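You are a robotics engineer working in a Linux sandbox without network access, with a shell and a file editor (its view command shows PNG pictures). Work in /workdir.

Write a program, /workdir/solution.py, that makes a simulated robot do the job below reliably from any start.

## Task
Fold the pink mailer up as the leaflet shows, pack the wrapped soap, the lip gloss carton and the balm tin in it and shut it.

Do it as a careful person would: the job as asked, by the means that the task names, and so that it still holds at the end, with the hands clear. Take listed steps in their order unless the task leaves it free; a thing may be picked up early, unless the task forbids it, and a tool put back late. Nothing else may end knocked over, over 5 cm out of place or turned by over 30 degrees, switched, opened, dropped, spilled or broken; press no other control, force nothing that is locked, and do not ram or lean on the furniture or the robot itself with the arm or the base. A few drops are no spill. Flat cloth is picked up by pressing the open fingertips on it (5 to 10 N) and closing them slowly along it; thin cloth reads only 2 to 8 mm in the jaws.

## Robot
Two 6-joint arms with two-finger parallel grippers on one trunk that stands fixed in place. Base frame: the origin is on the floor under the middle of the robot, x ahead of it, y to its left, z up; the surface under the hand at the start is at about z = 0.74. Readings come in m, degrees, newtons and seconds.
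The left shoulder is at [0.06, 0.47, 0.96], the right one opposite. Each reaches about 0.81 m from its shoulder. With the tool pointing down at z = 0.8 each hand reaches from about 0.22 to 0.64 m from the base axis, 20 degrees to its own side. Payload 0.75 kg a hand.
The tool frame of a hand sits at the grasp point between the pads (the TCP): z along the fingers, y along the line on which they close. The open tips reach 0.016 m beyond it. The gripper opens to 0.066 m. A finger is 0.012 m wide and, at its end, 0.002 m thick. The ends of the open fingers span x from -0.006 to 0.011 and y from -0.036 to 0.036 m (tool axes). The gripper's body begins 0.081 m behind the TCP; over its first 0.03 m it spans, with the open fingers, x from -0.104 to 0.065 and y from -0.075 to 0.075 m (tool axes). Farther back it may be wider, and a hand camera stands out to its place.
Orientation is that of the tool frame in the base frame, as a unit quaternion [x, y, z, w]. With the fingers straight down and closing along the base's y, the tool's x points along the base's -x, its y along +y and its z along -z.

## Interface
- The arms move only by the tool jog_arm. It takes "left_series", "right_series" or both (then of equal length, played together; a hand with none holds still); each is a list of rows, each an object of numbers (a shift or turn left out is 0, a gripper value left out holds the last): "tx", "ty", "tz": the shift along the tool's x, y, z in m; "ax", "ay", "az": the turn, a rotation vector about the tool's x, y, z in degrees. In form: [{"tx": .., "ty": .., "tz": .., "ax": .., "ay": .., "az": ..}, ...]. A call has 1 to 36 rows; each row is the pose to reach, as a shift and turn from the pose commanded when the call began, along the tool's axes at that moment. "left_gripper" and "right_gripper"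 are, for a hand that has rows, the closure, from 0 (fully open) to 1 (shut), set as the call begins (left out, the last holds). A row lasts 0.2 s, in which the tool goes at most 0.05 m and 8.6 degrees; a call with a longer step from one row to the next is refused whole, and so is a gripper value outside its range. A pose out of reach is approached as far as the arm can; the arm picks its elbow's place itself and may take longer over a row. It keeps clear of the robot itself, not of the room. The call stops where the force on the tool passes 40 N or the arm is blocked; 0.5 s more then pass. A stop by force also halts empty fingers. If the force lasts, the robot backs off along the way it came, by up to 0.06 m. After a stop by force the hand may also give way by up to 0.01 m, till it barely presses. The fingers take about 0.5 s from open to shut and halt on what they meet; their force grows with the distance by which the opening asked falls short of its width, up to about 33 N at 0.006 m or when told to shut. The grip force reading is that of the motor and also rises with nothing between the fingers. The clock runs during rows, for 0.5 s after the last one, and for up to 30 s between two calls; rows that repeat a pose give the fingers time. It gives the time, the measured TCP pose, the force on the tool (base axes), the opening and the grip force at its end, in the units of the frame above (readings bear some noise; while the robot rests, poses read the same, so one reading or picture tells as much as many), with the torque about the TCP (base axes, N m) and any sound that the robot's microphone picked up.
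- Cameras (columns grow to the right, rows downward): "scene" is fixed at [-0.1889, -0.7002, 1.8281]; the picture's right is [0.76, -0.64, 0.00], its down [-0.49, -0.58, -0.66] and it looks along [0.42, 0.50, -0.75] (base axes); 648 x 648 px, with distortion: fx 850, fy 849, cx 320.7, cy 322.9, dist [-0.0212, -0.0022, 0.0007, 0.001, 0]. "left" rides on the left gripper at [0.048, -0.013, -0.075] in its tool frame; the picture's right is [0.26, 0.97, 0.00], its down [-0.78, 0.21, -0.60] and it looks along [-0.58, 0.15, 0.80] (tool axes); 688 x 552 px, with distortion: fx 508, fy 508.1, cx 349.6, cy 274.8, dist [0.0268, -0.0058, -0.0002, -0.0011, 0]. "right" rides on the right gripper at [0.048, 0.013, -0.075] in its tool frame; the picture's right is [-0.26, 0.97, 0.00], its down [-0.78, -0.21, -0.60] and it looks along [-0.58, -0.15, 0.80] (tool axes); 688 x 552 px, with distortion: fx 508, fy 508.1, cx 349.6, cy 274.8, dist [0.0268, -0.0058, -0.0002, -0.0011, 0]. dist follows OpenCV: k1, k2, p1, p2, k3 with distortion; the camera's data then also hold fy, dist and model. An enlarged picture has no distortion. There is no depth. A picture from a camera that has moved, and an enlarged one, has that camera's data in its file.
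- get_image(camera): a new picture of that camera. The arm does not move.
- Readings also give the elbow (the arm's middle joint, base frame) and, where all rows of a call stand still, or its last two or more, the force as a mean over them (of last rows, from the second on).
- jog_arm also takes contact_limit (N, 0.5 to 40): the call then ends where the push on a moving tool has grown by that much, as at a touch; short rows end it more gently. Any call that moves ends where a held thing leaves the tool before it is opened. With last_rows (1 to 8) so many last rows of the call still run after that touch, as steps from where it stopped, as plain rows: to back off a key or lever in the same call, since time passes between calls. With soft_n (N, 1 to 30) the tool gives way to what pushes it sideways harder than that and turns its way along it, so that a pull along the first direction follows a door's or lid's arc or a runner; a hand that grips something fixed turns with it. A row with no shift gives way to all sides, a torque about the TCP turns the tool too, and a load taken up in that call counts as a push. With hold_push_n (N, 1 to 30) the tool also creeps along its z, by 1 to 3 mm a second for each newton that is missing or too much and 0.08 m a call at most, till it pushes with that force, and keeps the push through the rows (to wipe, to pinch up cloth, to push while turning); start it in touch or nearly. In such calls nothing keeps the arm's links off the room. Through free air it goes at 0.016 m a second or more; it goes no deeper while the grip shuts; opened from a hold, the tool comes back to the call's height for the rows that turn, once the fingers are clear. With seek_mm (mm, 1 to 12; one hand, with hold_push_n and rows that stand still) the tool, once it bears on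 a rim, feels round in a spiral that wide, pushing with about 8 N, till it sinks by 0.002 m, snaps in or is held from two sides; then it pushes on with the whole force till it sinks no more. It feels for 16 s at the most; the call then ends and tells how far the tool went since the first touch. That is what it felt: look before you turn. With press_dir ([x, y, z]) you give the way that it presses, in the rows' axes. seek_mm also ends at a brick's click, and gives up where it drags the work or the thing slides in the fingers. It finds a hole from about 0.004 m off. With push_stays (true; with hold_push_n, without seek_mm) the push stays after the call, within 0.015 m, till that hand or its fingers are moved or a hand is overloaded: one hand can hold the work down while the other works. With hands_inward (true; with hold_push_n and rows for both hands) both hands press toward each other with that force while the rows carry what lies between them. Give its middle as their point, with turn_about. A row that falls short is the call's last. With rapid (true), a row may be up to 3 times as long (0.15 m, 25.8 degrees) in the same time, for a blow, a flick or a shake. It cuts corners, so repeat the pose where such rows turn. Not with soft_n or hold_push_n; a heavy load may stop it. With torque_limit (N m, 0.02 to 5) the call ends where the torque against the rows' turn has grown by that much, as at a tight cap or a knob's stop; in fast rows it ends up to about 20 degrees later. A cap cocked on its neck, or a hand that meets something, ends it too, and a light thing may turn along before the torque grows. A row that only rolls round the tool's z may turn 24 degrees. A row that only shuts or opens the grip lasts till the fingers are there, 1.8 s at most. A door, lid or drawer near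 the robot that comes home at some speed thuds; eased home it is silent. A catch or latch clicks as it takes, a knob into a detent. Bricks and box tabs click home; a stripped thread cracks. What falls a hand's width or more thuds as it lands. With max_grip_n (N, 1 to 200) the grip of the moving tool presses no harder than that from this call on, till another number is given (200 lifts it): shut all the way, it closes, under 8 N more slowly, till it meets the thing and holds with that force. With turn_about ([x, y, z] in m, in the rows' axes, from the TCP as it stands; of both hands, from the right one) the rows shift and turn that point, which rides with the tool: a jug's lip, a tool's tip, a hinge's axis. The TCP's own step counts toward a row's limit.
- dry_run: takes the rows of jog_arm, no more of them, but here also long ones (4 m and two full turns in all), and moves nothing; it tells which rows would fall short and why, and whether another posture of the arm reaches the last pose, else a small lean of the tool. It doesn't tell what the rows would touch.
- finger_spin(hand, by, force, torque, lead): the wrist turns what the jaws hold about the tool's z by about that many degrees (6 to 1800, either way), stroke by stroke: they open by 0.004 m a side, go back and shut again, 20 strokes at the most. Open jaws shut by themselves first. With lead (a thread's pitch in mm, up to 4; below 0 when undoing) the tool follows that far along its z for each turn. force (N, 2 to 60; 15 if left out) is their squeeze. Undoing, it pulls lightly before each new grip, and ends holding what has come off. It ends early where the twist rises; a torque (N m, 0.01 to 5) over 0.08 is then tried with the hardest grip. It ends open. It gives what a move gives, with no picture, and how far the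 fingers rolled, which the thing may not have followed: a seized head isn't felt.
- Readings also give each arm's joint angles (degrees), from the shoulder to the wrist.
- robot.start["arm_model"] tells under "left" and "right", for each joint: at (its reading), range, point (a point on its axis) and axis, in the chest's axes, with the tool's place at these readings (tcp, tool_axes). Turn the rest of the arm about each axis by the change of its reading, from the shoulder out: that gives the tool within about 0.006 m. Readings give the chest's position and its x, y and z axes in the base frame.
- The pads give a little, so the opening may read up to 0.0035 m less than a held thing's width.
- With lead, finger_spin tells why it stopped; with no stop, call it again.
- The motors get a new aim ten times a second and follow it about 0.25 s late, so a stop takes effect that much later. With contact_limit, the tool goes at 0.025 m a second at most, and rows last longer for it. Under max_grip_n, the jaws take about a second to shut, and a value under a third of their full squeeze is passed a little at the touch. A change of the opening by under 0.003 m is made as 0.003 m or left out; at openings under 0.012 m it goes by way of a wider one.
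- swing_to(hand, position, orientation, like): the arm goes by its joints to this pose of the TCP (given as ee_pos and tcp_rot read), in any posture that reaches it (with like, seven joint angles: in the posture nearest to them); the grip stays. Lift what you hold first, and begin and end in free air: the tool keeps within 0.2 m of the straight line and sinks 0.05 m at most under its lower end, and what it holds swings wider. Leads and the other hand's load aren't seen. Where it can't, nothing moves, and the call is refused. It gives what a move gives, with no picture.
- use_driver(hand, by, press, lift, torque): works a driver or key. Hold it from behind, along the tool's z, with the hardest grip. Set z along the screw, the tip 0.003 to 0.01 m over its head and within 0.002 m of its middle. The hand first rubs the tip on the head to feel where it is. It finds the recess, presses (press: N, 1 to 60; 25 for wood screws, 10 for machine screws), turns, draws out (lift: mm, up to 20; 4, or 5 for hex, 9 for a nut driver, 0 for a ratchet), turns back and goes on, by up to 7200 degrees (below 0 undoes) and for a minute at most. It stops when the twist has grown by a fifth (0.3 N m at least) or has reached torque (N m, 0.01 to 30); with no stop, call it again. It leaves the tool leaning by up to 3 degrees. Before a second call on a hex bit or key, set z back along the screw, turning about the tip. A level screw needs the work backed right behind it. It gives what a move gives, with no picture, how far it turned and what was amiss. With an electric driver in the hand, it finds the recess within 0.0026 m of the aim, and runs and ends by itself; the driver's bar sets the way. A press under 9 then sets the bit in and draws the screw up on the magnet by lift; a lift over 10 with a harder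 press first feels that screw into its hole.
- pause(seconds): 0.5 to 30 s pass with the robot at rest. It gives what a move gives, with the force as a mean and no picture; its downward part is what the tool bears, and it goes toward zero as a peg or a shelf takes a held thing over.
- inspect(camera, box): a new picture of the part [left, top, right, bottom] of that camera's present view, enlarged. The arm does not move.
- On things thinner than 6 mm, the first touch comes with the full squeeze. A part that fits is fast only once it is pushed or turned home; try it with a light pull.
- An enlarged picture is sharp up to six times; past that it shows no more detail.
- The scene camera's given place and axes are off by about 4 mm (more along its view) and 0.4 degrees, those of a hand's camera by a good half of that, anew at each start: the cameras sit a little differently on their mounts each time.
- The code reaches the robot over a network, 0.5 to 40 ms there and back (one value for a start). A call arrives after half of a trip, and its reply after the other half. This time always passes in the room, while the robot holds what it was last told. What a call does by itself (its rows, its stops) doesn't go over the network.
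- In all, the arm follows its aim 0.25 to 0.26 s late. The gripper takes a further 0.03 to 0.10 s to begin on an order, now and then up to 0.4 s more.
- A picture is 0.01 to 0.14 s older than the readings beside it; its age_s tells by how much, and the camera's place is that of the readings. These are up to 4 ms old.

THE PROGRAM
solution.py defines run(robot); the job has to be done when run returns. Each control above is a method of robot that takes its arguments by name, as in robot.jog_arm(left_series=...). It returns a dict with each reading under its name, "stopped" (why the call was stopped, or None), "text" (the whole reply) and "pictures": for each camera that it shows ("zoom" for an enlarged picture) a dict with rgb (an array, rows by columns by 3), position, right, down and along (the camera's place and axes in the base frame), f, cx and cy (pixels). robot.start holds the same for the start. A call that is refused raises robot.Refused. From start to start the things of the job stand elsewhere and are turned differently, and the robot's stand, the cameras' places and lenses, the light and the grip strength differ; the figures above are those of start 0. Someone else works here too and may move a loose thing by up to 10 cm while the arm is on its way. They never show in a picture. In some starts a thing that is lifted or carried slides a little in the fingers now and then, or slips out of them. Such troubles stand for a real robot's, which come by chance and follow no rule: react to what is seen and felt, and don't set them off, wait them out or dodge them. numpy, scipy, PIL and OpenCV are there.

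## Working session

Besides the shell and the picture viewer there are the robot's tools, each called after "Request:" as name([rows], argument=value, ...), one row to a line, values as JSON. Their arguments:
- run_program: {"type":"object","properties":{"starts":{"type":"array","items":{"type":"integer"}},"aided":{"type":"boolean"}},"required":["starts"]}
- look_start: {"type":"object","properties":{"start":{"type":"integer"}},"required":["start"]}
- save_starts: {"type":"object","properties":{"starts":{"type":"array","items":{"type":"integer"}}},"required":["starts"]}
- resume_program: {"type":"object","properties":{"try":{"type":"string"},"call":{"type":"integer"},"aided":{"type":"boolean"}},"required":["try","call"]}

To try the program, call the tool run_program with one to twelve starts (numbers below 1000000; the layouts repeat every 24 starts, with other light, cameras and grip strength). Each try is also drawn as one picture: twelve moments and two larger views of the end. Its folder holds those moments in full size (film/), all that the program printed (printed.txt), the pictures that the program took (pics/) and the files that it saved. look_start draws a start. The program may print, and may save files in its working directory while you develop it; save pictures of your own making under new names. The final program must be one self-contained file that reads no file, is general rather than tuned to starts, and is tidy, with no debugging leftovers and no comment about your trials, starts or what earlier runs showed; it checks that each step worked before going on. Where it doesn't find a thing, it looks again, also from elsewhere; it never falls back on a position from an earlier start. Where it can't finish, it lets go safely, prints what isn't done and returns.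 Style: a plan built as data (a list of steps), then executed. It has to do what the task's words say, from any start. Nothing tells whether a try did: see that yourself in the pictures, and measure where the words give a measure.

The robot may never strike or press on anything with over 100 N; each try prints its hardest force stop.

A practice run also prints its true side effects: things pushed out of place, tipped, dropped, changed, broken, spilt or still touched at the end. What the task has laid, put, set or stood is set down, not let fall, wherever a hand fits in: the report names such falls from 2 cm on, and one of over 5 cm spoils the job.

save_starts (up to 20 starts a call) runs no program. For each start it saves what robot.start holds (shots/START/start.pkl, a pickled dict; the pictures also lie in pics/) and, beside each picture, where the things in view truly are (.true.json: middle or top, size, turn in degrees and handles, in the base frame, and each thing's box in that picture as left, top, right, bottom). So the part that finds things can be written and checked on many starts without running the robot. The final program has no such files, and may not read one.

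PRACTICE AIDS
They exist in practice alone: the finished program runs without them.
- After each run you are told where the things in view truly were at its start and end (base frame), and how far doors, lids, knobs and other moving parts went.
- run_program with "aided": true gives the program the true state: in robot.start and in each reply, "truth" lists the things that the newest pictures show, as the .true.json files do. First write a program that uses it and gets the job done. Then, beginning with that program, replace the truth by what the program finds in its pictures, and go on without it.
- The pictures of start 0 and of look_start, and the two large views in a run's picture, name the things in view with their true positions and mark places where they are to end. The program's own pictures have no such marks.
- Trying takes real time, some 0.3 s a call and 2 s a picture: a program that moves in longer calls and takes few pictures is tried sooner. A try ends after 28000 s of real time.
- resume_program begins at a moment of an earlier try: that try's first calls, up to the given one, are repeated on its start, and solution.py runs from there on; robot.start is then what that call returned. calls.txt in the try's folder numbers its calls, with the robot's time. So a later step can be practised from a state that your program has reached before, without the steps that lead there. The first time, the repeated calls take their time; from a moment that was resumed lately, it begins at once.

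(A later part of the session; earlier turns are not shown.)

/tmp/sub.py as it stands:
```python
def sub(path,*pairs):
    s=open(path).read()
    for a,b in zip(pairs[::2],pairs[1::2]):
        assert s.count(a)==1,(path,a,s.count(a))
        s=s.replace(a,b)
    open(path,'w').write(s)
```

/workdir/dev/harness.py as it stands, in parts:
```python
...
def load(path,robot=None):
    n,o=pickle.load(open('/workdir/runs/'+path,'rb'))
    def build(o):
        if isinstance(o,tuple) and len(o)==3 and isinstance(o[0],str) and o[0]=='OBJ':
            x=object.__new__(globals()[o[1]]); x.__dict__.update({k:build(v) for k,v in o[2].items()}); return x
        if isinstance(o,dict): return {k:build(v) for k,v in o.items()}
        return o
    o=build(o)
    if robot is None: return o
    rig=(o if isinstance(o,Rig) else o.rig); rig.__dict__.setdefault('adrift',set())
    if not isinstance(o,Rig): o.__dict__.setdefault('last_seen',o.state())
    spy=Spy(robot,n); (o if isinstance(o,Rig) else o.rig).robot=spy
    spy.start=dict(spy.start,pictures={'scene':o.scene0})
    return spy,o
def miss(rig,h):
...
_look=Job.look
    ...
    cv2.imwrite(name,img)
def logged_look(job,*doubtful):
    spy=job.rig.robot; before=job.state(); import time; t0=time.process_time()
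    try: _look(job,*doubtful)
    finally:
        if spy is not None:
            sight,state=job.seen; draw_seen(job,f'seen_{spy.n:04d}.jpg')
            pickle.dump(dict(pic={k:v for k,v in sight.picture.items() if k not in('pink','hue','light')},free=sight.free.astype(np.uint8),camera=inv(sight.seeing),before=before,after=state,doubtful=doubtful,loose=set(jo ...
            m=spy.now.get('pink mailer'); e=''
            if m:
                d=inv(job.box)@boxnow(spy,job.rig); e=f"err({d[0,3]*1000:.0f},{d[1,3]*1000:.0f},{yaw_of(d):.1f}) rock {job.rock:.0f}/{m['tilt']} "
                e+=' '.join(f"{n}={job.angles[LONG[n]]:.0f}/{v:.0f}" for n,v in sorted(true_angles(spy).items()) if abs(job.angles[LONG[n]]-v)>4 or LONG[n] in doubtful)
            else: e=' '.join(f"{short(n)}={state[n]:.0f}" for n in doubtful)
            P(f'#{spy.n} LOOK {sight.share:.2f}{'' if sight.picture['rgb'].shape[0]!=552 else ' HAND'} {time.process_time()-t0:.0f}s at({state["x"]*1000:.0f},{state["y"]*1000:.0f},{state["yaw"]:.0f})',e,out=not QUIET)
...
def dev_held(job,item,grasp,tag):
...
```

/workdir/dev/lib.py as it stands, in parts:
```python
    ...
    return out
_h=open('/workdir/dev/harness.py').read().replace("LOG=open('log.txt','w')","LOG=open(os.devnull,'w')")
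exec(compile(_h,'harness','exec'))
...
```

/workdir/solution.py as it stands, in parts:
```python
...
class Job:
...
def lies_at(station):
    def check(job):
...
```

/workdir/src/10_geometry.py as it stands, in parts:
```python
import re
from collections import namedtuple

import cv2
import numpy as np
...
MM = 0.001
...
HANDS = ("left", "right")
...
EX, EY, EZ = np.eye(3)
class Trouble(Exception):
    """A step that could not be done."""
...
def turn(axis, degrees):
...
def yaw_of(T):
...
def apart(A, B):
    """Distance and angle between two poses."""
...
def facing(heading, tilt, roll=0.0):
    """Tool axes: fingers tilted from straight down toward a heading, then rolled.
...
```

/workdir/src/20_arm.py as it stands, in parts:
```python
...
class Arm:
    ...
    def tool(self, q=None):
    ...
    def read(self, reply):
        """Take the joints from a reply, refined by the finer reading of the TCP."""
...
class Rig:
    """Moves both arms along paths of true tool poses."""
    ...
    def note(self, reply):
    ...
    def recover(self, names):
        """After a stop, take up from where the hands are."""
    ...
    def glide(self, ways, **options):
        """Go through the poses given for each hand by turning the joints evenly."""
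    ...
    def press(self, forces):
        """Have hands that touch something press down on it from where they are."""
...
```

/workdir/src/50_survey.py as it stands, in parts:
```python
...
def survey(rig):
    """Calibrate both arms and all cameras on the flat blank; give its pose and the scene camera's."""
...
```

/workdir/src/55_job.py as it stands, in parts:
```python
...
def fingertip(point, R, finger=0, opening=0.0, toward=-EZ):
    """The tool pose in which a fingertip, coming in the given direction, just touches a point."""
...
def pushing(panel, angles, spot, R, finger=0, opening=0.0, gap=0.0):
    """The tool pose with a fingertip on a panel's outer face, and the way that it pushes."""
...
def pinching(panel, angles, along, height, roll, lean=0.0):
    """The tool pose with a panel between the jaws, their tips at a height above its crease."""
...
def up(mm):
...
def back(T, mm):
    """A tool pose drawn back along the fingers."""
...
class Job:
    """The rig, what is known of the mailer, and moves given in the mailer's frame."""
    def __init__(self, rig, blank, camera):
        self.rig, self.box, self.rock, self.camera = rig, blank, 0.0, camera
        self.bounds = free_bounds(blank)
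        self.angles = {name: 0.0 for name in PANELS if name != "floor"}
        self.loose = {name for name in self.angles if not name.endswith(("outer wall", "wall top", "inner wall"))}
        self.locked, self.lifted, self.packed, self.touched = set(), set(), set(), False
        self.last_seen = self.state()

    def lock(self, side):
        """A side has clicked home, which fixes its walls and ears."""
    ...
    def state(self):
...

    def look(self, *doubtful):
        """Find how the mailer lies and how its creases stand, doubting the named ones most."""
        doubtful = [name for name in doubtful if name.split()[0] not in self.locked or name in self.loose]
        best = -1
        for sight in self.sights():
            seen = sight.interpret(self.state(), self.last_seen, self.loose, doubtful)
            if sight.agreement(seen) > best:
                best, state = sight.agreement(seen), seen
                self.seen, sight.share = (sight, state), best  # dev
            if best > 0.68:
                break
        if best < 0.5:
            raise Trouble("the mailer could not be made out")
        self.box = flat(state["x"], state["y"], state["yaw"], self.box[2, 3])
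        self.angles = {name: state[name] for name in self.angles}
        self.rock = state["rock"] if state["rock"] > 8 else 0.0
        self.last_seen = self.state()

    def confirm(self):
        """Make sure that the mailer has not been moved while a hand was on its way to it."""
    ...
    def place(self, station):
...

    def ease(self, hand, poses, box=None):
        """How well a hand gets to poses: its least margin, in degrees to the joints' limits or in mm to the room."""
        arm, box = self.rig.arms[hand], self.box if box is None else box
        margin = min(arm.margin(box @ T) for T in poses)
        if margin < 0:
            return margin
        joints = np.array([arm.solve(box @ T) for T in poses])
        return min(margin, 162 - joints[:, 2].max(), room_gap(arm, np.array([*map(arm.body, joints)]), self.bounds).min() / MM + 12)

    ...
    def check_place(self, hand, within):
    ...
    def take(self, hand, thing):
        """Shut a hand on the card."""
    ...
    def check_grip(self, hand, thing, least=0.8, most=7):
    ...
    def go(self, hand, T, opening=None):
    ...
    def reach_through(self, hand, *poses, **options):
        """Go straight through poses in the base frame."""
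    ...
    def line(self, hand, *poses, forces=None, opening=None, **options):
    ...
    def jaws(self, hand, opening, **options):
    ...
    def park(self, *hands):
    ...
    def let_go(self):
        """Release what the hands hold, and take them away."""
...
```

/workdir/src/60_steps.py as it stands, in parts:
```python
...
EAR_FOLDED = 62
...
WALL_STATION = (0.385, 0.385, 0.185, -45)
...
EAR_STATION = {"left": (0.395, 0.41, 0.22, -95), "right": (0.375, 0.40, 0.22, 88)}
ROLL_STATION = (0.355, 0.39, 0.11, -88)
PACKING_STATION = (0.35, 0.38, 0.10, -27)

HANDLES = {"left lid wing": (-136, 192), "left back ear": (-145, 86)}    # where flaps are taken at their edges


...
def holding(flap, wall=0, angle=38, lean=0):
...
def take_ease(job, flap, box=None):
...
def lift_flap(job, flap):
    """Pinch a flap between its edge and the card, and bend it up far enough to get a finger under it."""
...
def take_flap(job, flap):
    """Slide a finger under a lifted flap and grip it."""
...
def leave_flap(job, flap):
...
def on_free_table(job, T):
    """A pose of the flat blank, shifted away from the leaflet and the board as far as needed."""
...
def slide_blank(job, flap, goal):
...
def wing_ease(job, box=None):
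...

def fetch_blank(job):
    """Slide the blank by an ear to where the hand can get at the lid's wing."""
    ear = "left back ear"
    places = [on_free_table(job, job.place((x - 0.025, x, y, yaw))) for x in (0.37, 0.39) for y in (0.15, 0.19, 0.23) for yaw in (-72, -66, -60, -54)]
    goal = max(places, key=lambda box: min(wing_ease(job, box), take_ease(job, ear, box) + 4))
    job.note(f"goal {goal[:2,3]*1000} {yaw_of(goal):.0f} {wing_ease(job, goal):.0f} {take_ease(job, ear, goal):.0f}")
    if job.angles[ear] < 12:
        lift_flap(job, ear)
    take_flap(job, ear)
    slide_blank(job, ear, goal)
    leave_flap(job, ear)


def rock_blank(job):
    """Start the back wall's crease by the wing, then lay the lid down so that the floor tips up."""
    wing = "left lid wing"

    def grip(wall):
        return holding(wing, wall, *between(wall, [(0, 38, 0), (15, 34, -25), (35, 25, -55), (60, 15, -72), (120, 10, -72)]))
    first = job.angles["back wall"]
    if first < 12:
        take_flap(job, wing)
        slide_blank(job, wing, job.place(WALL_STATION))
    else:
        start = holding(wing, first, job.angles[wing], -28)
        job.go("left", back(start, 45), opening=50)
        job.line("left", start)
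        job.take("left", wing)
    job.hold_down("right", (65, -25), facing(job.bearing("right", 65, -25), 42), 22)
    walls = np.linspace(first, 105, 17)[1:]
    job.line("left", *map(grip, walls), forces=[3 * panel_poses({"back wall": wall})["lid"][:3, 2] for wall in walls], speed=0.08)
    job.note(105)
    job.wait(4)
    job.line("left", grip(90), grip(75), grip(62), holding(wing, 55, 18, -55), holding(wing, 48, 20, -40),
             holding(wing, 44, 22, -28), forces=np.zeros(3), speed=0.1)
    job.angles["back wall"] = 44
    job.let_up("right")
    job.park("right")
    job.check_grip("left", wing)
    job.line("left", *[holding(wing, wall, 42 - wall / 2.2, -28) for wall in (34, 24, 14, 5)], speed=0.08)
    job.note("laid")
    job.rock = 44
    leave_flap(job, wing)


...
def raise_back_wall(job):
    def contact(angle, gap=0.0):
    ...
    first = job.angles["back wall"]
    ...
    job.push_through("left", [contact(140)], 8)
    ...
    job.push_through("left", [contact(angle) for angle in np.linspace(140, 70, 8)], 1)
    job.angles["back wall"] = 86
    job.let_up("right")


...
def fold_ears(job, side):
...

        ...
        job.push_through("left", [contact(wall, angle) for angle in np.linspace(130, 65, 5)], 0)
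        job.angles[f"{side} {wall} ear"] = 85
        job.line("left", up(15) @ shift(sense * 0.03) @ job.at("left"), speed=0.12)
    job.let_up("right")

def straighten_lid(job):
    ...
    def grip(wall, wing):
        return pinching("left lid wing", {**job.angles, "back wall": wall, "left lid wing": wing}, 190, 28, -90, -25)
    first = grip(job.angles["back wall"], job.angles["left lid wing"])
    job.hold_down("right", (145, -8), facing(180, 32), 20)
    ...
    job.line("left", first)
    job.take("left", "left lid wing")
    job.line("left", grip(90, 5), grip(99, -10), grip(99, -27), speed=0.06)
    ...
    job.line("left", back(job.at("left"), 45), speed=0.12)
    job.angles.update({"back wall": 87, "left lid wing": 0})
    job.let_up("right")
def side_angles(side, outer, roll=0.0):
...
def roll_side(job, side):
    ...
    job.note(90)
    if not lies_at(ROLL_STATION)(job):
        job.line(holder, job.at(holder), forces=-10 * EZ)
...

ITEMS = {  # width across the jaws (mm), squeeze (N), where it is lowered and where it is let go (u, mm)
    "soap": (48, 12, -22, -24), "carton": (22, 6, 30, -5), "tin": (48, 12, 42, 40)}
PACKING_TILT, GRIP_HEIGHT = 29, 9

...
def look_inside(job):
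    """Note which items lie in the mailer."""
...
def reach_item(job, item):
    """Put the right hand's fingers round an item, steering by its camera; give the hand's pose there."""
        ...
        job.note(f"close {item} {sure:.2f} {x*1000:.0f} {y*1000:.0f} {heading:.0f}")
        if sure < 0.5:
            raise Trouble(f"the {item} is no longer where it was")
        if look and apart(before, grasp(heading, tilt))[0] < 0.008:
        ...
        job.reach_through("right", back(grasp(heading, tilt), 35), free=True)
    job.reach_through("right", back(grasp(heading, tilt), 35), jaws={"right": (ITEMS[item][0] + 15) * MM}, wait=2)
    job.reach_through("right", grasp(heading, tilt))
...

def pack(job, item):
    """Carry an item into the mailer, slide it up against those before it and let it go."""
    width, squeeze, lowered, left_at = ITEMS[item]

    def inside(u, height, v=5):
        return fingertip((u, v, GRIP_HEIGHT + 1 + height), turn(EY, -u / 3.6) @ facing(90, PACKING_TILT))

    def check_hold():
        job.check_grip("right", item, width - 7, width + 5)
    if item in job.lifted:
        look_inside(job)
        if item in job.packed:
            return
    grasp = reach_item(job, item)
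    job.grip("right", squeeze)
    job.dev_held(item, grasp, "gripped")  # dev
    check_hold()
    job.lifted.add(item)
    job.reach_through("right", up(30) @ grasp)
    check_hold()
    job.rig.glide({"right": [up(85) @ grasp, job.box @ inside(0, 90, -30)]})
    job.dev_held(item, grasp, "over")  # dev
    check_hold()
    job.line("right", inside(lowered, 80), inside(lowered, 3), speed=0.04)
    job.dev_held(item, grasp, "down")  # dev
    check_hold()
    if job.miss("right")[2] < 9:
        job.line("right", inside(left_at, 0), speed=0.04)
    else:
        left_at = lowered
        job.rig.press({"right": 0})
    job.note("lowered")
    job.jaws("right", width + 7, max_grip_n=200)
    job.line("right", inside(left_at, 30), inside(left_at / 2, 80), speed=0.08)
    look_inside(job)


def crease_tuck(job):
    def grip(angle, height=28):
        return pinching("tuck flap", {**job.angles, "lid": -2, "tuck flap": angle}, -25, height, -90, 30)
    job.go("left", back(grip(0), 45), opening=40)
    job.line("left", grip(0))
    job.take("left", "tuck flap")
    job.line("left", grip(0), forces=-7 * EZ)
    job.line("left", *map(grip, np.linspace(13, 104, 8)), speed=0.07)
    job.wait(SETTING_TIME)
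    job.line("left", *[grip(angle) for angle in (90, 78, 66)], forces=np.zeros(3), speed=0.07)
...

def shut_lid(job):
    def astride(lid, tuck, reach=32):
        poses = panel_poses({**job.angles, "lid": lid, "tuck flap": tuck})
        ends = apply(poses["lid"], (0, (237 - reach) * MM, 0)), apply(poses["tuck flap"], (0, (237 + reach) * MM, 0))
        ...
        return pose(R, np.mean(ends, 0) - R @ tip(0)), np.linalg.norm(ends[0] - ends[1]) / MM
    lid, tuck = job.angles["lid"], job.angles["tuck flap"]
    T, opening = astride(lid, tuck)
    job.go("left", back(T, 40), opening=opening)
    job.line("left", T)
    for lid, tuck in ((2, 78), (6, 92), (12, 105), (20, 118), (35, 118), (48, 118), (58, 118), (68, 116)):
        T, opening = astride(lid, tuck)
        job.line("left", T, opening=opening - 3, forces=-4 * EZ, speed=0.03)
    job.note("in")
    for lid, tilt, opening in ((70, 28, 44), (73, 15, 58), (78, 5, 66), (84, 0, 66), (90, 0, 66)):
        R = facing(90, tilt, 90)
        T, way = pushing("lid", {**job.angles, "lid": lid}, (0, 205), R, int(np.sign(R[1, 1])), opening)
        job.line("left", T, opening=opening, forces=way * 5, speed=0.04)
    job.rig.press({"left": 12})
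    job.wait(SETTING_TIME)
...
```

```bash
cd /workdir; cat > src/70_plan.py <<'EOF'


# ---------------------------------------------------------------- the plan
# A step is an action with its arguments, a check of its outcome, the creases that it changes,
# and the steps whose outcome has to be there before it.

Step = namedtuple("Step", "action arguments check watched needs", defaults=((), ()))
ATTEMPTS = 7


def bent(least, *names):
    """A check that creases stand at more than an angle, and the creases to watch for it."""
    return lambda job: min(job.angles[name] for name in names) > least, names


def turning(*stations):
    """Take the mailer to the first of some stations, unless it lies at any of them."""
    return Step(turn_mailer, stations[:1], lambda job: any(map(job.lies_at, stations)))


def ears(side):
    return Step(fold_ears, (side,), *bent(EAR_FOLDED, f"{side} front ear", f"{side} back ear"), [turning(EAR_STATION[side])])


def rolling(side, *stations):
    return Step(roll_side, (side,), lambda job: side in job.locked, tuple(side_angles(side, 0)), [turning(*stations)])


def winging(side):
    wing = f"{side} lid wing"
    return Step(fold_wing, (side,), lambda job: job.angles[wing] > 84 or job.angles["lid"] > 30, (wing,), [turning(ROLL_STATION)])


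def packing(item):
    return Step(pack, (item,), lambda job: item in job.packed, (), [turning(PACKING_STATION)])


FETCHING = Step(fetch_blank, (), wing_in_reach)
LIFTING = Step(lift_flap, (WING,), lambda job: job.angles[WING] + job.angles["back wall"] > 9, (WING,))
ROCKING = Step(rock_blank, (), lambda job: job.rock + job.angles["front wall"] > 28, ("rock", "back wall"), [FETCHING, LIFTING])
CREASING = Step(crease_tuck, (), *bent(45, "tuck flap"), [turning(PACKING_STATION)])

PLAN = [
    ("raise the front wall",
     Step(raise_front_wall, (), lambda job: job.angles["front wall"] > 60 and not job.rock, ("front wall",), [ROCKING])),
    ("raise the back wall", Step(raise_back_wall, (), *bent(68, "back wall"), [turning(WALL_STATION)])),
    ("fold the right ears in", ears("right")),
    ("fold the left ears in", ears("left")),
    ("straighten the lid",
     Step(straighten_lid, (), lambda job: job.angles["back wall"] > 76 and job.angles[WING] < 10, (WING,),
          [turning(EAR_STATION["left"])])),
    ("roll the right side", rolling("right", EAR_STATION["left"], ROLL_STATION)),
    ("roll the left side", rolling("left", ROLL_STATION)),
    ("fold the lid's left wing", winging("left")),
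    ("fold the lid's right wing", winging("right")),
    ("pack the soap", packing("soap")),
    ("pack the lip gloss carton", packing("carton")),
    ("pack the balm tin", packing("tin")),
    ("shut the lid",
     Step(shut_lid, (), lambda job: abs(job.angles["lid"] - 92) < 10, ("lid",),
          [winging("left"), winging("right"), CREASING, turning(PACKING_STATION)])),
]


def perform(job, step):
    """See to what a step needs, do it, look, and check its outcome."""
    for need in step.needs:
        if not need.check(job):
            perform(job, need)
    job.touched, job.watched = False, step.watched
    step.action(job, *step.arguments)
    job.park(*HANDS)
    job.look()
    job.note(f"{step.action.__name__} done")
    if not step.check(job):
        raise Trouble(f"{step.action.__name__.replace('_', ' ')} did not come out right")


def achieve(job, step):
    """Perform a step; after trouble, let go, look and take up from what is seen."""
    for attempt in range(ATTEMPTS):
        try:
            if attempt:
                job.let_go()
                job.look()
            if not attempt or not step.check(job):
                perform(job, step)
            return
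        except (Trouble, job.rig.robot.Refused) as trouble:
            print(f"Trouble: {trouble}.")
            job.note(f"TROUBLE {trouble}")
    raise Trouble("a step failed again and again")


def run(robot):
    job, left_to_do = None, list(PLAN)
    try:
        rig = Rig(robot)
        job = Job(rig, *survey(rig))
        while left_to_do:
            achieve(job, left_to_do[0][1])
            left_to_do.pop(0)
        print("The mailer is folded, packed and shut.")
    except (Trouble, robot.Refused) as trouble:
        print(f"Stopped, as {trouble}. Not done: {', '.join(name for name, _ in left_to_do)}.")
        if job:
            with suppress(Trouble, robot.Refused):
                job.let_go()
EOF
cat > /tmp/ed.py <<'EOF'
exec(open('/tmp/sub.py').read())
sub('/workdir/src/10_geometry.py',"from collections import namedtuple\n","from collections import namedtuple\nfrom contextlib import suppress\n")
sub('/workdir/src/55_job.py',
'''        self.last_seen = self.state()

    def lock''','''        self.watched, self.last_seen = (), self.state()

    def lock''',
'''    def look(self, *doubtful):
        """Find how the mailer lies and how its creases stand, doubting the named ones most."""
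        doubtful = [name for name in doubtful if''','''    def look(self):
        """Find how the mailer lies and how its creases stand, doubting the watched ones most."""
        doubtful = [name for name in self.watched if''',
'''    def ease(self, hand''','''    def lies_at(self, station):
        distance, angle = apart(self.box, self.place(station))
        return distance < 0.025 and angle < 8

    def ease(self, hand''')
sub('/workdir/dev/harness.py',"def logged_look(job,*doubtful):\n","def logged_look(job):\n    doubtful=job.watched\n","_look(job,*doubtful)","_look(job)",
"o.__dict__.setdefault('last_seen',o.state())","o.__dict__.setdefault('last_seen',o.state()); o.__dict__.setdefault('watched',())")
sub('/workdir/src/60_steps.py',
'''HANDLES = {"left lid wing": (-136, 192), "left back ear": (-145, 86)}    # where flaps are taken at their edges
''','''WING, EAR = "left lid wing", "left back ear"
HANDLES = {WING: (-136, 192), EAR: (-145, 86)}    # where these flaps are taken at their edges
''',
'''def fetch_blank(job):''','''def wing_in_reach(job):
    lifted = [flap for flap in HANDLES if job.angles[flap] > 9]
    ease = take_ease(job, WING) if WING in lifted else wing_ease(job)
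    return job.angles["back wall"] > 12 or ease > (4 if lifted else 11)


def fetch_blank(job):''',
'''    ear = "left back ear"
    places = [on_free_table(job, job.place((x - 0.025, x, y, yaw))) for x in (0.37, 0.39) for y in (0.15, 0.19, 0.23) for yaw in (-72, -66, -60, -54)]
    goal = max(places, key=lambda box: min(wing_ease(job, box), take_ease(job, ear, box) + 4))
    job.note(f"goal {goal[:2,3]*1000} {yaw_of(goal):.0f} {wing_ease(job, goal):.0f} {take_ease(job, ear, goal):.0f}")
    if job.angles[ear] < 12:
        lift_flap(job, ear)
    take_flap(job, ear)
    slide_blank(job, ear, goal)
    leave_flap(job, ear)
''','''    places = [on_free_table(job, job.place((x - 0.025, x, y, yaw)))
              for x in (0.37, 0.39) for y in (0.15, 0.19, 0.23) for yaw in (-72, -66, -60, -54)]
    goal = max(places, key=lambda box: min(wing_ease(job, box), take_ease(job, EAR, box) + 4))
    job.note(f"goal {goal[:2,3]*1000} {yaw_of(goal):.0f} {wing_ease(job, goal):.0f} {take_ease(job, EAR, goal):.0f}")
    take_flap(job, EAR)
    slide_blank(job, EAR, goal)
    leave_flap(job, EAR)
''',
'''    wing = "left lid wing"

    def grip(wall):
        return holding(wing, wall,''','''    def grip(wall):
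        return holding(WING, wall,''',
'''        take_flap(job, wing)
        slide_blank(job, wing, job.place(WALL_STATION))
    else:
        start = holding(wing, first, job.angles[wing], -28)''','''        take_flap(job, WING)
        slide_blank(job, WING, job.place(WALL_STATION))
    else:
        start = holding(WING, first, job.angles[WING], -28)''',
'''        job.take("left", wing)
    job.hold_down''','''        job.take("left", WING)
    job.hold_down''',
'''holding(wing, 55, 18, -55), holding(wing, 48, 20, -40),
             holding(wing, 44, 22, -28)''','''holding(WING, 55, 18, -55), holding(WING, 48, 20, -40),
             holding(WING, 44, 22, -28)''',
'''    job.check_grip("left", wing)
    job.line("left", *[holding(wing, wall''','''    job.check_grip("left", WING)
    job.line("left", *[holding(WING, wall''',
"    leave_flap(job, wing)\n","    leave_flap(job, WING)\n",
'''        job.angles[f"{side} {wall} ear"] = 85
''','''        job.angles.update({f"{side} {wall} ear": 85, f"{wall} wall": min(job.angles[f"{wall} wall"], 74)})
''',
'''        return pinching("left lid wing", {**job.angles, "back wall": wall, "left lid wing": wing}, 190, 28, -90, -25)
    first = grip(job.angles["back wall"], job.angles["left lid wing"])''','''        return pinching(WING, {**job.angles, "back wall": wall, WING: wing}, 190, 28, -90, -25)
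    first = grip(job.angles["back wall"], job.angles[WING])''',
'''job.take("left", "left lid wing")''','''job.take("left", WING)''',
'''{"back wall": 87, "left lid wing": 0}''','''{"back wall": 83, WING: -4}''',
'''    job.angles["back wall"] = 86
''','''    job.angles["back wall"] = 83
''',
"if not lies_at(ROLL_STATION)(job):","if not job.lies_at(ROLL_STATION):",
"if sure < 0.5:\n            raise","if sure < 0.33:\n            raise",
'''def pack(job, item):
    """Carry an item into the mailer, slide it up against those before it and let it go."""
    width, squeeze, lowered, left_at = ITEMS[item]

    def inside(u, height, v=5):
        return fingertip((u, v, GRIP_HEIGHT + 1 + height), turn(EY, -u / 3.6) @ facing(90, PACKING_TILT))

    def check_hold():
        job.check_grip("right", item, width - 7, width + 5)
    if item in job.lifted:
        look_inside(job)
        if item in job.packed:
            return
    grasp = reach_item(job, item)
    job.grip("right", squeeze)
    job.dev_held(item, grasp, "gripped")  # dev
    check_hold()
    job.lifted.add(item)
    job.reach_through("right", up(30) @ grasp)
    check_hold()
    job.rig.glide({"right": [up(85) @ grasp, job.box @ inside(0, 90, -30)]})
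    job.dev_held(item, grasp, "over")  # dev
    check_hold()
    job.line("right", inside(lowered, 80), inside(lowered, 3), speed=0.04)
    job.dev_held(item, grasp, "down")  # dev
    check_hold()
    if job.miss("right")[2] < 9:
        job.line("right", inside(left_at, 0), speed=0.04)
    else:
        left_at = lowered
        job.rig.press({"right": 0})
    job.note("lowered")
    job.jaws("right", width + 7, max_grip_n=200)
    job.line("right", inside(left_at, 30), inside(left_at / 2, 80), speed=0.08)
    look_inside(job)
''','''def inside(u, height, v=5):
    """The right hand's pose with an item at a height over the mailer's floor."""
    return fingertip((u, v, GRIP_HEIGHT + 1 + height), turn(EY, -u / 3.6) @ facing(90, PACKING_TILT))


def holds(job, item):
    return -7 < job.rig.arms["right"].opening / MM - ITEMS[item].width < 5


def carry_in(job, item, grasp):
    """Carry an item into the mailer and slide it up against those before it; tell where it then is."""
    def check_hold():
        if not holds(job, item):
            raise Trouble(f"the right hand has no hold of the {item}")
    _, _, lowered, left_at = ITEMS[item]
    check_hold()
    job.lifted.add(item)
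    job.reach_through("right", up(30) @ grasp)
    check_hold()
    if not job.rig.glide({"right": [up(85) @ grasp, job.box @ inside(0, 90, -30)]}):
        raise Trouble("the right hand was stopped on its way")
    job.dev_held(item, grasp, "over")  # dev
    check_hold()
    job.confirm()
    job.line("right", inside(lowered, 80), inside(lowered, 3), speed=0.04)
    check_hold()
    job.check_place("right", 25)
    if job.miss("right")[2] > 9:
        job.rig.press({"right": 0})
        return lowered
    job.line("right", inside(left_at, 0), speed=0.04)
    return left_at


def put_back(job, grasp):
    """Set a held item down where it was taken."""
    high = job.rig.arms["right"].tool()
    high[2, 3] = max(high[2, 3], grasp[2, 3] + 0.085)
    job.rig.recover(["right"])
    job.rig.line({"right": high})
    job.rig.glide({"right": up(85) @ grasp})
    job.rig.line({"right": up(1) @ grasp})


def pack(job, item):
    if item in job.lifted:
        look_inside(job)
        if item in job.packed:
            return
    grasp = reach_item(job, item)
    job.grip("right", ITEMS[item].squeeze)
    try:
        u = carry_in(job, item, grasp)
    except Trouble:
        if holds(job, item):
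            put_back(job, grasp)
        raise
    job.note("lowered")
    job.jaws("right", ITEMS[item].width + 7, max_grip_n=200)
    job.line("right", inside(u, 30), inside(u / 2, 80), speed=0.08)
    look_inside(job)
''',
'''ITEMS = {  # width across the jaws (mm), squeeze (N), where it is lowered and where it is let go (u, mm)
    "soap": (48, 12, -22, -24), "carton": (22, 6, 30, -5), "tin": (48, 12, 42, 40)}
''','''Item = namedtuple("Item", "width squeeze lowered left_at")    # mm across the jaws, N, and two places along u
ITEMS = {"soap": Item(48, 12, -22, -24), "carton": Item(22, 6, 30, -5), "tin": Item(48, 12, 42, 40)}
''',
"(ITEMS[item][0] + 15)","(ITEMS[item].width + 15)",
'''    def grip(angle, height=28):
        return pinching("tuck flap", {**job.angles, "lid": -2, "tuck flap": angle}, -25, height, -90, 30)
    job.go("left", back(grip(0), 45), opening=40)
    job.line("left", grip(0))
    job.take("left", "tuck flap")
    job.line("left", grip(0), forces=-7 * EZ)
    job.line("left", *map(grip, np.linspace(13, 104, 8)), speed=0.07)
''','''    def grip(angle, lid=-2):
        return pinching("tuck flap", {**job.angles, "lid": lid, "tuck flap": angle}, -25, 28, -90, 30)
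    first = job.angles["tuck flap"]
    job.go("left", back(grip(first, job.angles["lid"]), 45), opening=46)
    job.line("left", grip(first, job.angles["lid"]))
    job.take("left", "tuck flap")
    job.line("left", grip(first), forces=-7 * EZ)
    job.line("left", *map(grip, np.linspace(first, 104, 9)[1:]), speed=0.07)
''',
'''def shut_lid(job):
    def astride''','''def shut_lid(job):
    """Astride the tuck flap's crease, bend the flap in and lead it behind the front wall; then press the lid home."""
    def astride''',
'''    lid, tuck = job.angles["lid"], job.angles["tuck flap"]
    T, opening = astride(lid, tuck)
    job.go("left", back(T, 40), opening=opening)
    job.line("left", T)
    for lid, tuck in ((2, 78), (6, 92), (12, 105), (20, 118), (35, 118), (48, 118), (58, 118), (68, 116)):
        T, opening = astride(lid, tuck)
        job.line("left", T, opening=opening - 3, forces=-4 * EZ, speed=0.03)
    job.note("in")
    for lid, tilt, opening in ((70, 28, 44), (73, 15, 58), (78, 5, 66), (84, 0, 66), (90, 0, 66)):
        R = facing(90, tilt, 90)
        T, way = pushing("lid", {**job.angles, "lid": lid}, (0, 205), R, int(np.sign(R[1, 1])), opening)
        job.line("left", T, opening=opening, forces=way * 5, speed=0.04)
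''','''
    def on_lid(lid, tilt, opening):
        R = facing(90, tilt, 90)
        return pushing("lid", {**job.angles, "lid": lid}, (0, 205), R, int(np.sign(R[1, 1])), opening)
    first, pushes = job.angles["lid"], [(70, 28, 44), (73, 15, 58), (78, 5, 66), (84, 0, 66), (90, 0, 66)]
    if first < 64:
        T, opening = astride(first, job.angles["tuck flap"])
        job.go("left", back(T, 40), opening=opening)
        job.line("left", T)
        for lid, tuck in ((2, 78), (6, 92), (12, 105), (20, 118), (35, 118), (48, 118), (58, 118), (68, 116)):
            T, opening = astride(max(lid, first), tuck)
            job.line("left", T, opening=opening - 3, forces=-4 * EZ, speed=0.03)
        job.note("in")
    else:
        pushes = pushes[2:]
        job.go("left", up(45) @ on_lid(*pushes[0])[0], opening=66)
    for lid, tilt, opening in pushes:
        T, way = on_lid(lid, tilt, opening)
        job.line("left", T, opening=opening, forces=way * 5, speed=0.04)
''')
sub('/workdir/src/70_plan.py','FETCHING = Step(fetch_blank, (), wing_in_reach)\nLIFTING = Step(lift_flap, (WING,), lambda job: job.angles[WING] + job.angles["back wall"] > 9, (WING,))\n','FETCHING = Step(fetch_blank, (), wing_in_reach, (), [lifting(EAR)])\n',
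"[FETCHING, LIFTING]","[FETCHING, lifting(WING)]",
'def ears(side):','''def lifting(flap):
    return Step(lift_flap, (flap,), lambda job: job.angles[flap] + job.angles["back wall"] > 9, (flap,))


def ears(side):''')
EOF
python3 /tmp/ed.py; dev/mk.sh < /tmp/full.py; grep -h -A8 "gripped" runs/078_start16/log.txt | grep -m3 LOOK; grep -h "TROUBLE lift" -B8 runs/077_start5/log.txt | cut -c1-150
```

```text
#60 LOOK 0.92 1s at(375,228,-60) err(1,-0,-0.1) rock 0/0 
#79 LOOK 0.91 1s at(378,226,-61) err(0,0,-0.1) rock 0/0 lfe=4/0 llwi=15/17
#99 LOOK 0.90 2s at(390,181,-45) err(1,15,0.1) rock 43/43 bw=42/43
#51 gripped l:m[2 1 4] op2 r:m[ 2 -2  0] op66 box(7,1,-0,z1,t0) 
#52 there l:m[2 3 3] op2 r:m[ 1 -3  1] op66 box(9,5,-0,z1,t0) 
#56 LOOK 0.87 1s at(314,223,-72) err(-0,-0,0.1) rock 0/0 
#56 fetch_blank done l:m[ 0 -1 -1] op30 r:m[ 1 -3  1] op66 box(-0,0,-0,z1,t0) lbe=18
#66 pinch l:m[-1  1 -1] op62 r:m[ 1 -3  1] op66 box(-1,-1,1,z1,t0) 
#67 bent l:m[-2  1 -1] op54 r:m[ 1 -3  1] op66 box(-0,-1,1,z1,t0) llwi=40
#72 LOOK 0.86 1s at(316,217,-74) err(-1,-0,0.4) rock 0/0 llwi=8/8
#72 lift_flap done l:m[ 1  2 -0] op66 r:m[ 1 -3  1] op66 box(-1,-0,1,z1,t0) llwi=8
#72 TROUBLE lift flap did not come out right l:m[ 1  2 -0] op66 r:m[ 1 -3  1] op66 box(-1,-0,1,z1,t0) 
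```

Request:
run_program(starts=[7,8,9,12,19,20,21,22,23,2,6,11], aided=true)

```text
start 7: the program ran to its end; ended at 1106 s after 489 calls; force stops 0; side effects: none; picture: runs/086_start7/film.png
truly, at the start (base frame, m): pink mailer middle [0.384, 0.16, 0.741], turned -77.0 degrees; wrapped soap middle [0.448, -0.159, 0.755], turned 28.0 degrees; pink mailer inside top [0.388, 0.161, 0.743], turned -77.0 degrees; lip gloss carton middle [0.487, -0.234, 0.755], turned 28.0 degrees; balm tin middle [0.525, -0.305, 0.754], turned 28.0 degrees; project board middle [0.487, -0.234, 0.743], turned 28.0 degrees; pink mailer right inner wall middle [0.428, -0.029, 0.741], turned to 0.0 degrees (shut 90.0, open 0.0); pink mailer front wall middle [0.296, 0.14, 0.741], turned to 0.0 degrees (shut 90.0, open 0.0); pink mailer right wall top middle [0.421, 0.005, 0.741], turned to 0.0 degrees (shut 90.0, open 0.0); pink mailer right front ear middle [0.324, 0.027, 0.741], turned to -0.0 degrees (shut 90.0, open 0.0); pink mailer right outer wall middle [0.413, 0.039, 0.741], turned to -0.0 degrees (shut 90.0, open 0.0); pink mailer left front ear middle [0.27, 0.253, 0.741], turned to -0.0 degrees (shut 90.0, open 0.0); pink mailer back wall middle [0.472, 0.181, 0.741], turned to -0.0 degrees (shut 90.0, open 0.0); pink mailer left outer wall middle [0.355, 0.282, 0.741], turned to -0.0 degrees (shut 90.0, open 0.0); pink mailer right back ear middle [0.497, 0.068, 0.741], turned to 0.0 degrees (shut 90.0, open 0.0); pink mailer left wall top middle [0.347, 0.316, 0.741], turned to 0.0 degrees (shut 90.0, open 0.0)
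truly, at the end (base frame, m): pink mailer middle [0.374, 0.093, 0.741], turned -28.0 degrees; pink mailer left wall top middle [0.294, 0.135, 0.805], turned to 79.9 degrees (shut 90.0, open 0.0); pink mailer left outer wall middle [0.291, 0.137, 0.773], turned to 89.6 degrees (shut 90.0, open 0.0); pink mailer left back ear middle [0.309, 0.164, 0.771], turned to 89.5 degrees (shut 90.0, open 0.0); pink mailer left inner wall middle [0.297, 0.134, 0.775], turned to 99.3 degrees (shut 90.0, open 0.0); pink mailer left lid wing middle [0.302, 0.132, 0.779], turned to 91.6 degrees (shut 90.0, open 0.0); project board middle [0.488, -0.234, 0.743], turned 28.0 degrees; pillow mist middle [0.386, -0.72, 0.786], turned -90.0 degrees; pink mailer lid middle [0.374, 0.094, 0.802], turned to 91.1 degrees (shut 90.0, open 0.0); pink mailer back wall middle [0.401, 0.145, 0.773], turned to 91.2 degrees (shut 90.0, open 0.0); pink mailer tuck flap middle [0.348, 0.043, 0.772], turned to 88.5 degrees (shut 90.0, open 0.0); pink mailer front wall middle [0.346, 0.041, 0.773], turned to 89.2 degrees (shut 90.0, open 0.0)
truly, parts that move: pink mailer right inner wall turns from 90 (shut) to 0 (open) degrees: 0 at the start, 0 to 107.2 on the way, 96.2 at the end; pink mailer front wall turns from 90 (shut) to 0 (open) degrees: 0 at the start, -0.1 to 138.2 on the way, 89.2 at the end; pink mailer right wall top turns from 90 (shut) to 0 (open) degrees: 0 at the start, 0 to 91 on the way, 83.1 at the end; pink mailer right front ear turns from 90 (shut) to 0 (open) degrees: -0 at the start, -5 to 148.7 on the way, 89.5 at the end; pink mailer right outer wall turns from 90 (shut) to 0 (open) degrees: -0 at the start, -0 to 90.5 on the way, 89.6 at the end; pink mailer left front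 ear turns from 90 (shut) to 0 (open) degrees: -0 at the start, -5 to 148.6 on the way, 89.5 at the end; pink mailer back wall turns from 90 (shut) to 0 (open) degrees: -0 at the start, -0.1 to 144.9 on the way, 91.2 at the end; pink mailer left outer wall turns from 90 (shut) to 0 (open) degrees: -0 at the start, -0 to 90.5 on the way, 89.6 at the end
Trouble: lift flap did not come out right.
soap [-45.  -4.  12.] 89 0
carton [-9. -2. 12.] 89 0
tin [44. -3. 11.] 133 0
#489 end ([0.374, 0.093, 0.741], -28.0, 0) bw=91 l=91 lbe=90 lfe=90 liw=99 llwi=92 low=90 lwto=80 tuf=88

start 8: the program ran to its end; ended at 1000 s after 429 calls; force stops 0; side effects: none; picture: runs/086_start8/film.png
truly, at the start (base frame, m): pink mailer middle [0.32, 0.16, 0.741], turned -73.0 degrees; wrapped soap middle [0.311, -0.167, 0.755], turned 88.0 degrees; pink mailer inside top [0.323, 0.161, 0.743], turned -73.0 degrees; lip gloss carton middle [0.396, -0.169, 0.755], turned 88.0 degrees; balm tin middle [0.476, -0.171, 0.754], turned 88.0 degrees; project board middle [0.396, -0.169, 0.743], turned 88.0 degrees; pink mailer right outer wall middle [0.357, 0.041, 0.741], turned to -0.0 degrees (shut 90.0, open 0.0); pink mailer back wall middle [0.406, 0.187, 0.741], turned to -0.0 degrees (shut 90.0, open 0.0); pink mailer front wall middle [0.233, 0.133, 0.741], turned to 0.0 degrees (shut 90.0, open 0.0); pink mailer right back ear middle [0.439, 0.075, 0.741], turned to 0.0 degrees (shut 90.0, open 0.0); pink mailer right wall top middle [0.367, 0.007, 0.741], turned to 0.0 degrees (shut 90.0, open 0.0); pink mailer right front ear middle [0.269, 0.023, 0.741], turned to -0.0 degrees (shut 90.0, open 0.0); pink mailer right inner wall middle [0.377,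 -0.025, 0.741], turned to 0.0 degrees (shut 90.0, open 0.0); pink mailer left outer wall middle [0.283, 0.279, 0.741], turned to -0.0 degrees (shut 90.0, open 0.0); pink mailer lid middle [0.491, 0.213, 0.741], turned to -0.0 degrees (shut 90.0, open 0.0); pink mailer left back ear middle [0.37, 0.297, 0.741], turned to 0.0 degrees (shut 90.0, open 0.0)
truly, at the end (base frame, m): pink mailer middle [0.357, 0.093, 0.741], turned -28.0 degrees; pink mailer left back ear middle [0.292, 0.163, 0.771], turned to 89.5 degrees (shut 90.0, open 0.0); project board middle [0.396, -0.169, 0.743], turned 88.0 degrees; pink mailer left wall top middle [0.277, 0.135, 0.805], turned to 84.1 degrees (shut 90.0, open 0.0); pink mailer back wall middle [0.384, 0.144, 0.773], turned to 91.0 degrees (shut 90.0, open 0.0); pink mailer left lid wing middle [0.285, 0.132, 0.779], turned to 90.7 degrees (shut 90.0, open 0.0); pink mailer left outer wall middle [0.274, 0.136, 0.773], turned to 89.6 degrees (shut 90.0, open 0.0); pink mailer left inner wall middle [0.28, 0.133, 0.774], turned to 95.2 degrees (shut 90.0, open 0.0); pink mailer lid middle [0.357, 0.093, 0.802], turned to 91.3 degrees (shut 90.0, open 0.0); pink mailer front wall middle [0.329, 0.04, 0.773], turned to 89.3 degrees (shut 90.0, open 0.0); pink mailer tuck flap middle [0.33, 0.043, 0.772], turned to 88.3 degrees (shut 90.0, open 0.0)
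truly, parts that move: pink mailer right outer wall turns from 90 (shut) to 0 (open) degrees: -0 at the start, -0.1 to 90.5 on the way, 89.6 at the end; pink mailer back wall turns from 90 (shut) to 0 (open) degrees: -0 at the start, -0 to 145 on the way, 91 at the end; pink mailer front wall turns from 90 (shut) to 0 (open) degrees: 0 at the start, -0.3 to 138.6 on the way, 89.3 at the end; pink mailer right back ear turns from 90 (shut) to 0 (open) degrees: 0 at the start, -20.2 to 145.4 on the way, 89.5 at the end; pink mailer right wall top turns from 90 (shut) to 0 (open) degrees: 0 at the start, 0 to 91 on the way, 83 at the end; pink mailer right front ear turns from 90 (shut) to 0 (open) degrees: -0 at the start, -5.6 to 145.7 on the way, 89.5 at the end; pink mailer right inner wall turns from 90 (shut) to 0 (open) degrees: 0 at the start, 0 to 107.3 on the way, 96.3 at the end; pink mailer left outer wall turns from 90 (shut) to 0 (open) degrees: -0 at the start, -0 to 90.4 on the way, 89.6 at the end
soap [-50.   3.  12.] 87 0
carton [-8.  2. 12.] 91 0
tin [42.  1. 11.] 180 0
#429 end ([0.357, 0.093, 0.741], -28.0, 0) bw=91 fw=89 l=91 lbe=90 lfe=90 liw=95 llwi=91 low=90 lwto=84 tuf=88

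start 9: the program ran to its end; ended at 1100 s after 484 calls; force stops 0; side effects: none; picture: runs/086_start9/film.png
truly, at the start (base frame, m): pink mailer middle [0.357, 0.155, 0.741], turned -78.0 degrees; wrapped soap middle [0.314, -0.269, 0.755], turned 53.0 degrees; pink mailer inside top [0.361, 0.156, 0.743], turned -78.0 degrees; lip gloss carton middle [0.381, -0.32, 0.755], turned 53.0 degrees; balm tin middle [0.445, -0.369, 0.754], turned 53.0 degrees; project board middle [0.381, -0.32, 0.743], turned 53.0 degrees; pink mailer right front ear middle [0.294, 0.023, 0.741], turned to -0.0 degrees (shut 90.0, open 0.0); pink mailer front wall middle [0.269, 0.136, 0.741], turned to 0.0 degrees (shut 90.0, open 0.0); pink mailer right outer wall middle [0.384, 0.033, 0.741], turned to -0.0 degrees (shut 90.0, open 0.0); pink mailer right wall top middle [0.391, -0.001, 0.741], turned to 0.0 degrees (shut 90.0, open 0.0); pink mailer right inner wall middle [0.398, -0.034, 0.741], turned to 0.0 degrees (shut 90.0, open 0.0); pink mailer right back ear middle [0.469, 0.061, 0.741], turned to 0.0 degrees (shut 90.0, open 0.0); pink mailer back wall middle [0.446, 0.174, 0.741], turned to -0.0 degrees (shut 90.0, open 0.0); pink mailer left front ear middle [0.245, 0.25, 0.741], turned to -0.0 degrees (shut 90.0, open 0.0); pink mailer left outer wall middle [0.331, 0.277, 0.741], turned to -0.0 degrees (shut 90.0, open 0.0); pink mailer left wall top middle [0.323, 0.312, 0.741], turned to 0.0 degrees (shut 90.0, open 0.0)
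truly, at the end (base frame, m): pink mailer middle [0.367, 0.109, 0.741], turned -27.0 degrees; project board middle [0.381, -0.32, 0.743], turned 53.0 degrees; pink mailer left back ear middle [0.301, 0.178, 0.771], turned to 89.5 degrees (shut 90.0, open 0.0); pink mailer left wall top middle [0.286, 0.149, 0.805], turned to 79.7 degrees (shut 90.0, open 0.0); pink mailer back wall middle [0.393, 0.161, 0.773], turned to 91.2 degrees (shut 90.0, open 0.0); pink mailer left lid wing middle [0.294, 0.146, 0.779], turned to 89.9 degrees (shut 90.0, open 0.0); pink mailer left outer wall middle [0.283, 0.151, 0.773], turned to 89.6 degrees (shut 90.0, open 0.0); pink mailer left inner wall middle [0.289, 0.148, 0.775], turned to 99.5 degrees (shut 90.0, open 0.0); pink mailer lid middle [0.367, 0.109, 0.802], turned to 91.1 degrees (shut 90.0, open 0.0); pink mailer left front ear middle [0.271, 0.12, 0.772], turned to 89.5 degrees (shut 90.0, open 0.0); pink mailer front wall middle [0.34, 0.056, 0.773], turned to 89.2 degrees (shut 90.0, open 0.0); pink mailer tuck flap middle [0.341, 0.058, 0.772], turned to 88.5 degrees (shut 90.0, open 0.0)
truly, parts that move: pink mailer right front ear turns from 90 (shut) to 0 (open) degrees: -0 at the start, -4.5 to 146.1 on the way, 89.5 at the end; pink mailer front wall turns from 90 (shut) to 0 (open) degrees: 0 at the start, 0 to 137.9 on the way, 89.2 at the end; pink mailer right outer wall turns from 90 (shut) to 0 (open) degrees: -0 at the start, -0.1 to 90.4 on the way, 89.7 at the end; pink mailer right wall top turns from 90 (shut) to 0 (open) degrees: 0 at the start, 0 to 80.2 on the way, 79.2 at the end; pink mailer right inner wall turns from 90 (shut) to 0 (open) degrees: 0 at the start, 0 to 108.6 on the way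, 100.1 at the end; pink mailer right back ear turns from 90 (shut) to 0 (open) degrees: 0 at the start, -13.6 to 143.7 on the way, 89.5 at the end; pink mailer back wall turns from 90 (shut) to 0 (open) degrees: -0 at the start, -0.1 to 142.5 on the way, 91.2 at the end; pink mailer left front ear turns from 90 (shut) to 0 (open) degrees: -0 at the start, -4.5 to 152.6 on the way, 89.5 at the end
soap [-48.   5.  12.] 87 0
carton [-8. -0. 12.] 89 0
tin [43.  5. 11.] 173 0
#482 end ([0.367, 0.109, 0.741], -27.0, 0) bw=91 fw=89 l=91 lbe=90 lfe=90 liw=100 llwi=90 low=90 lwto=80 tuf=88

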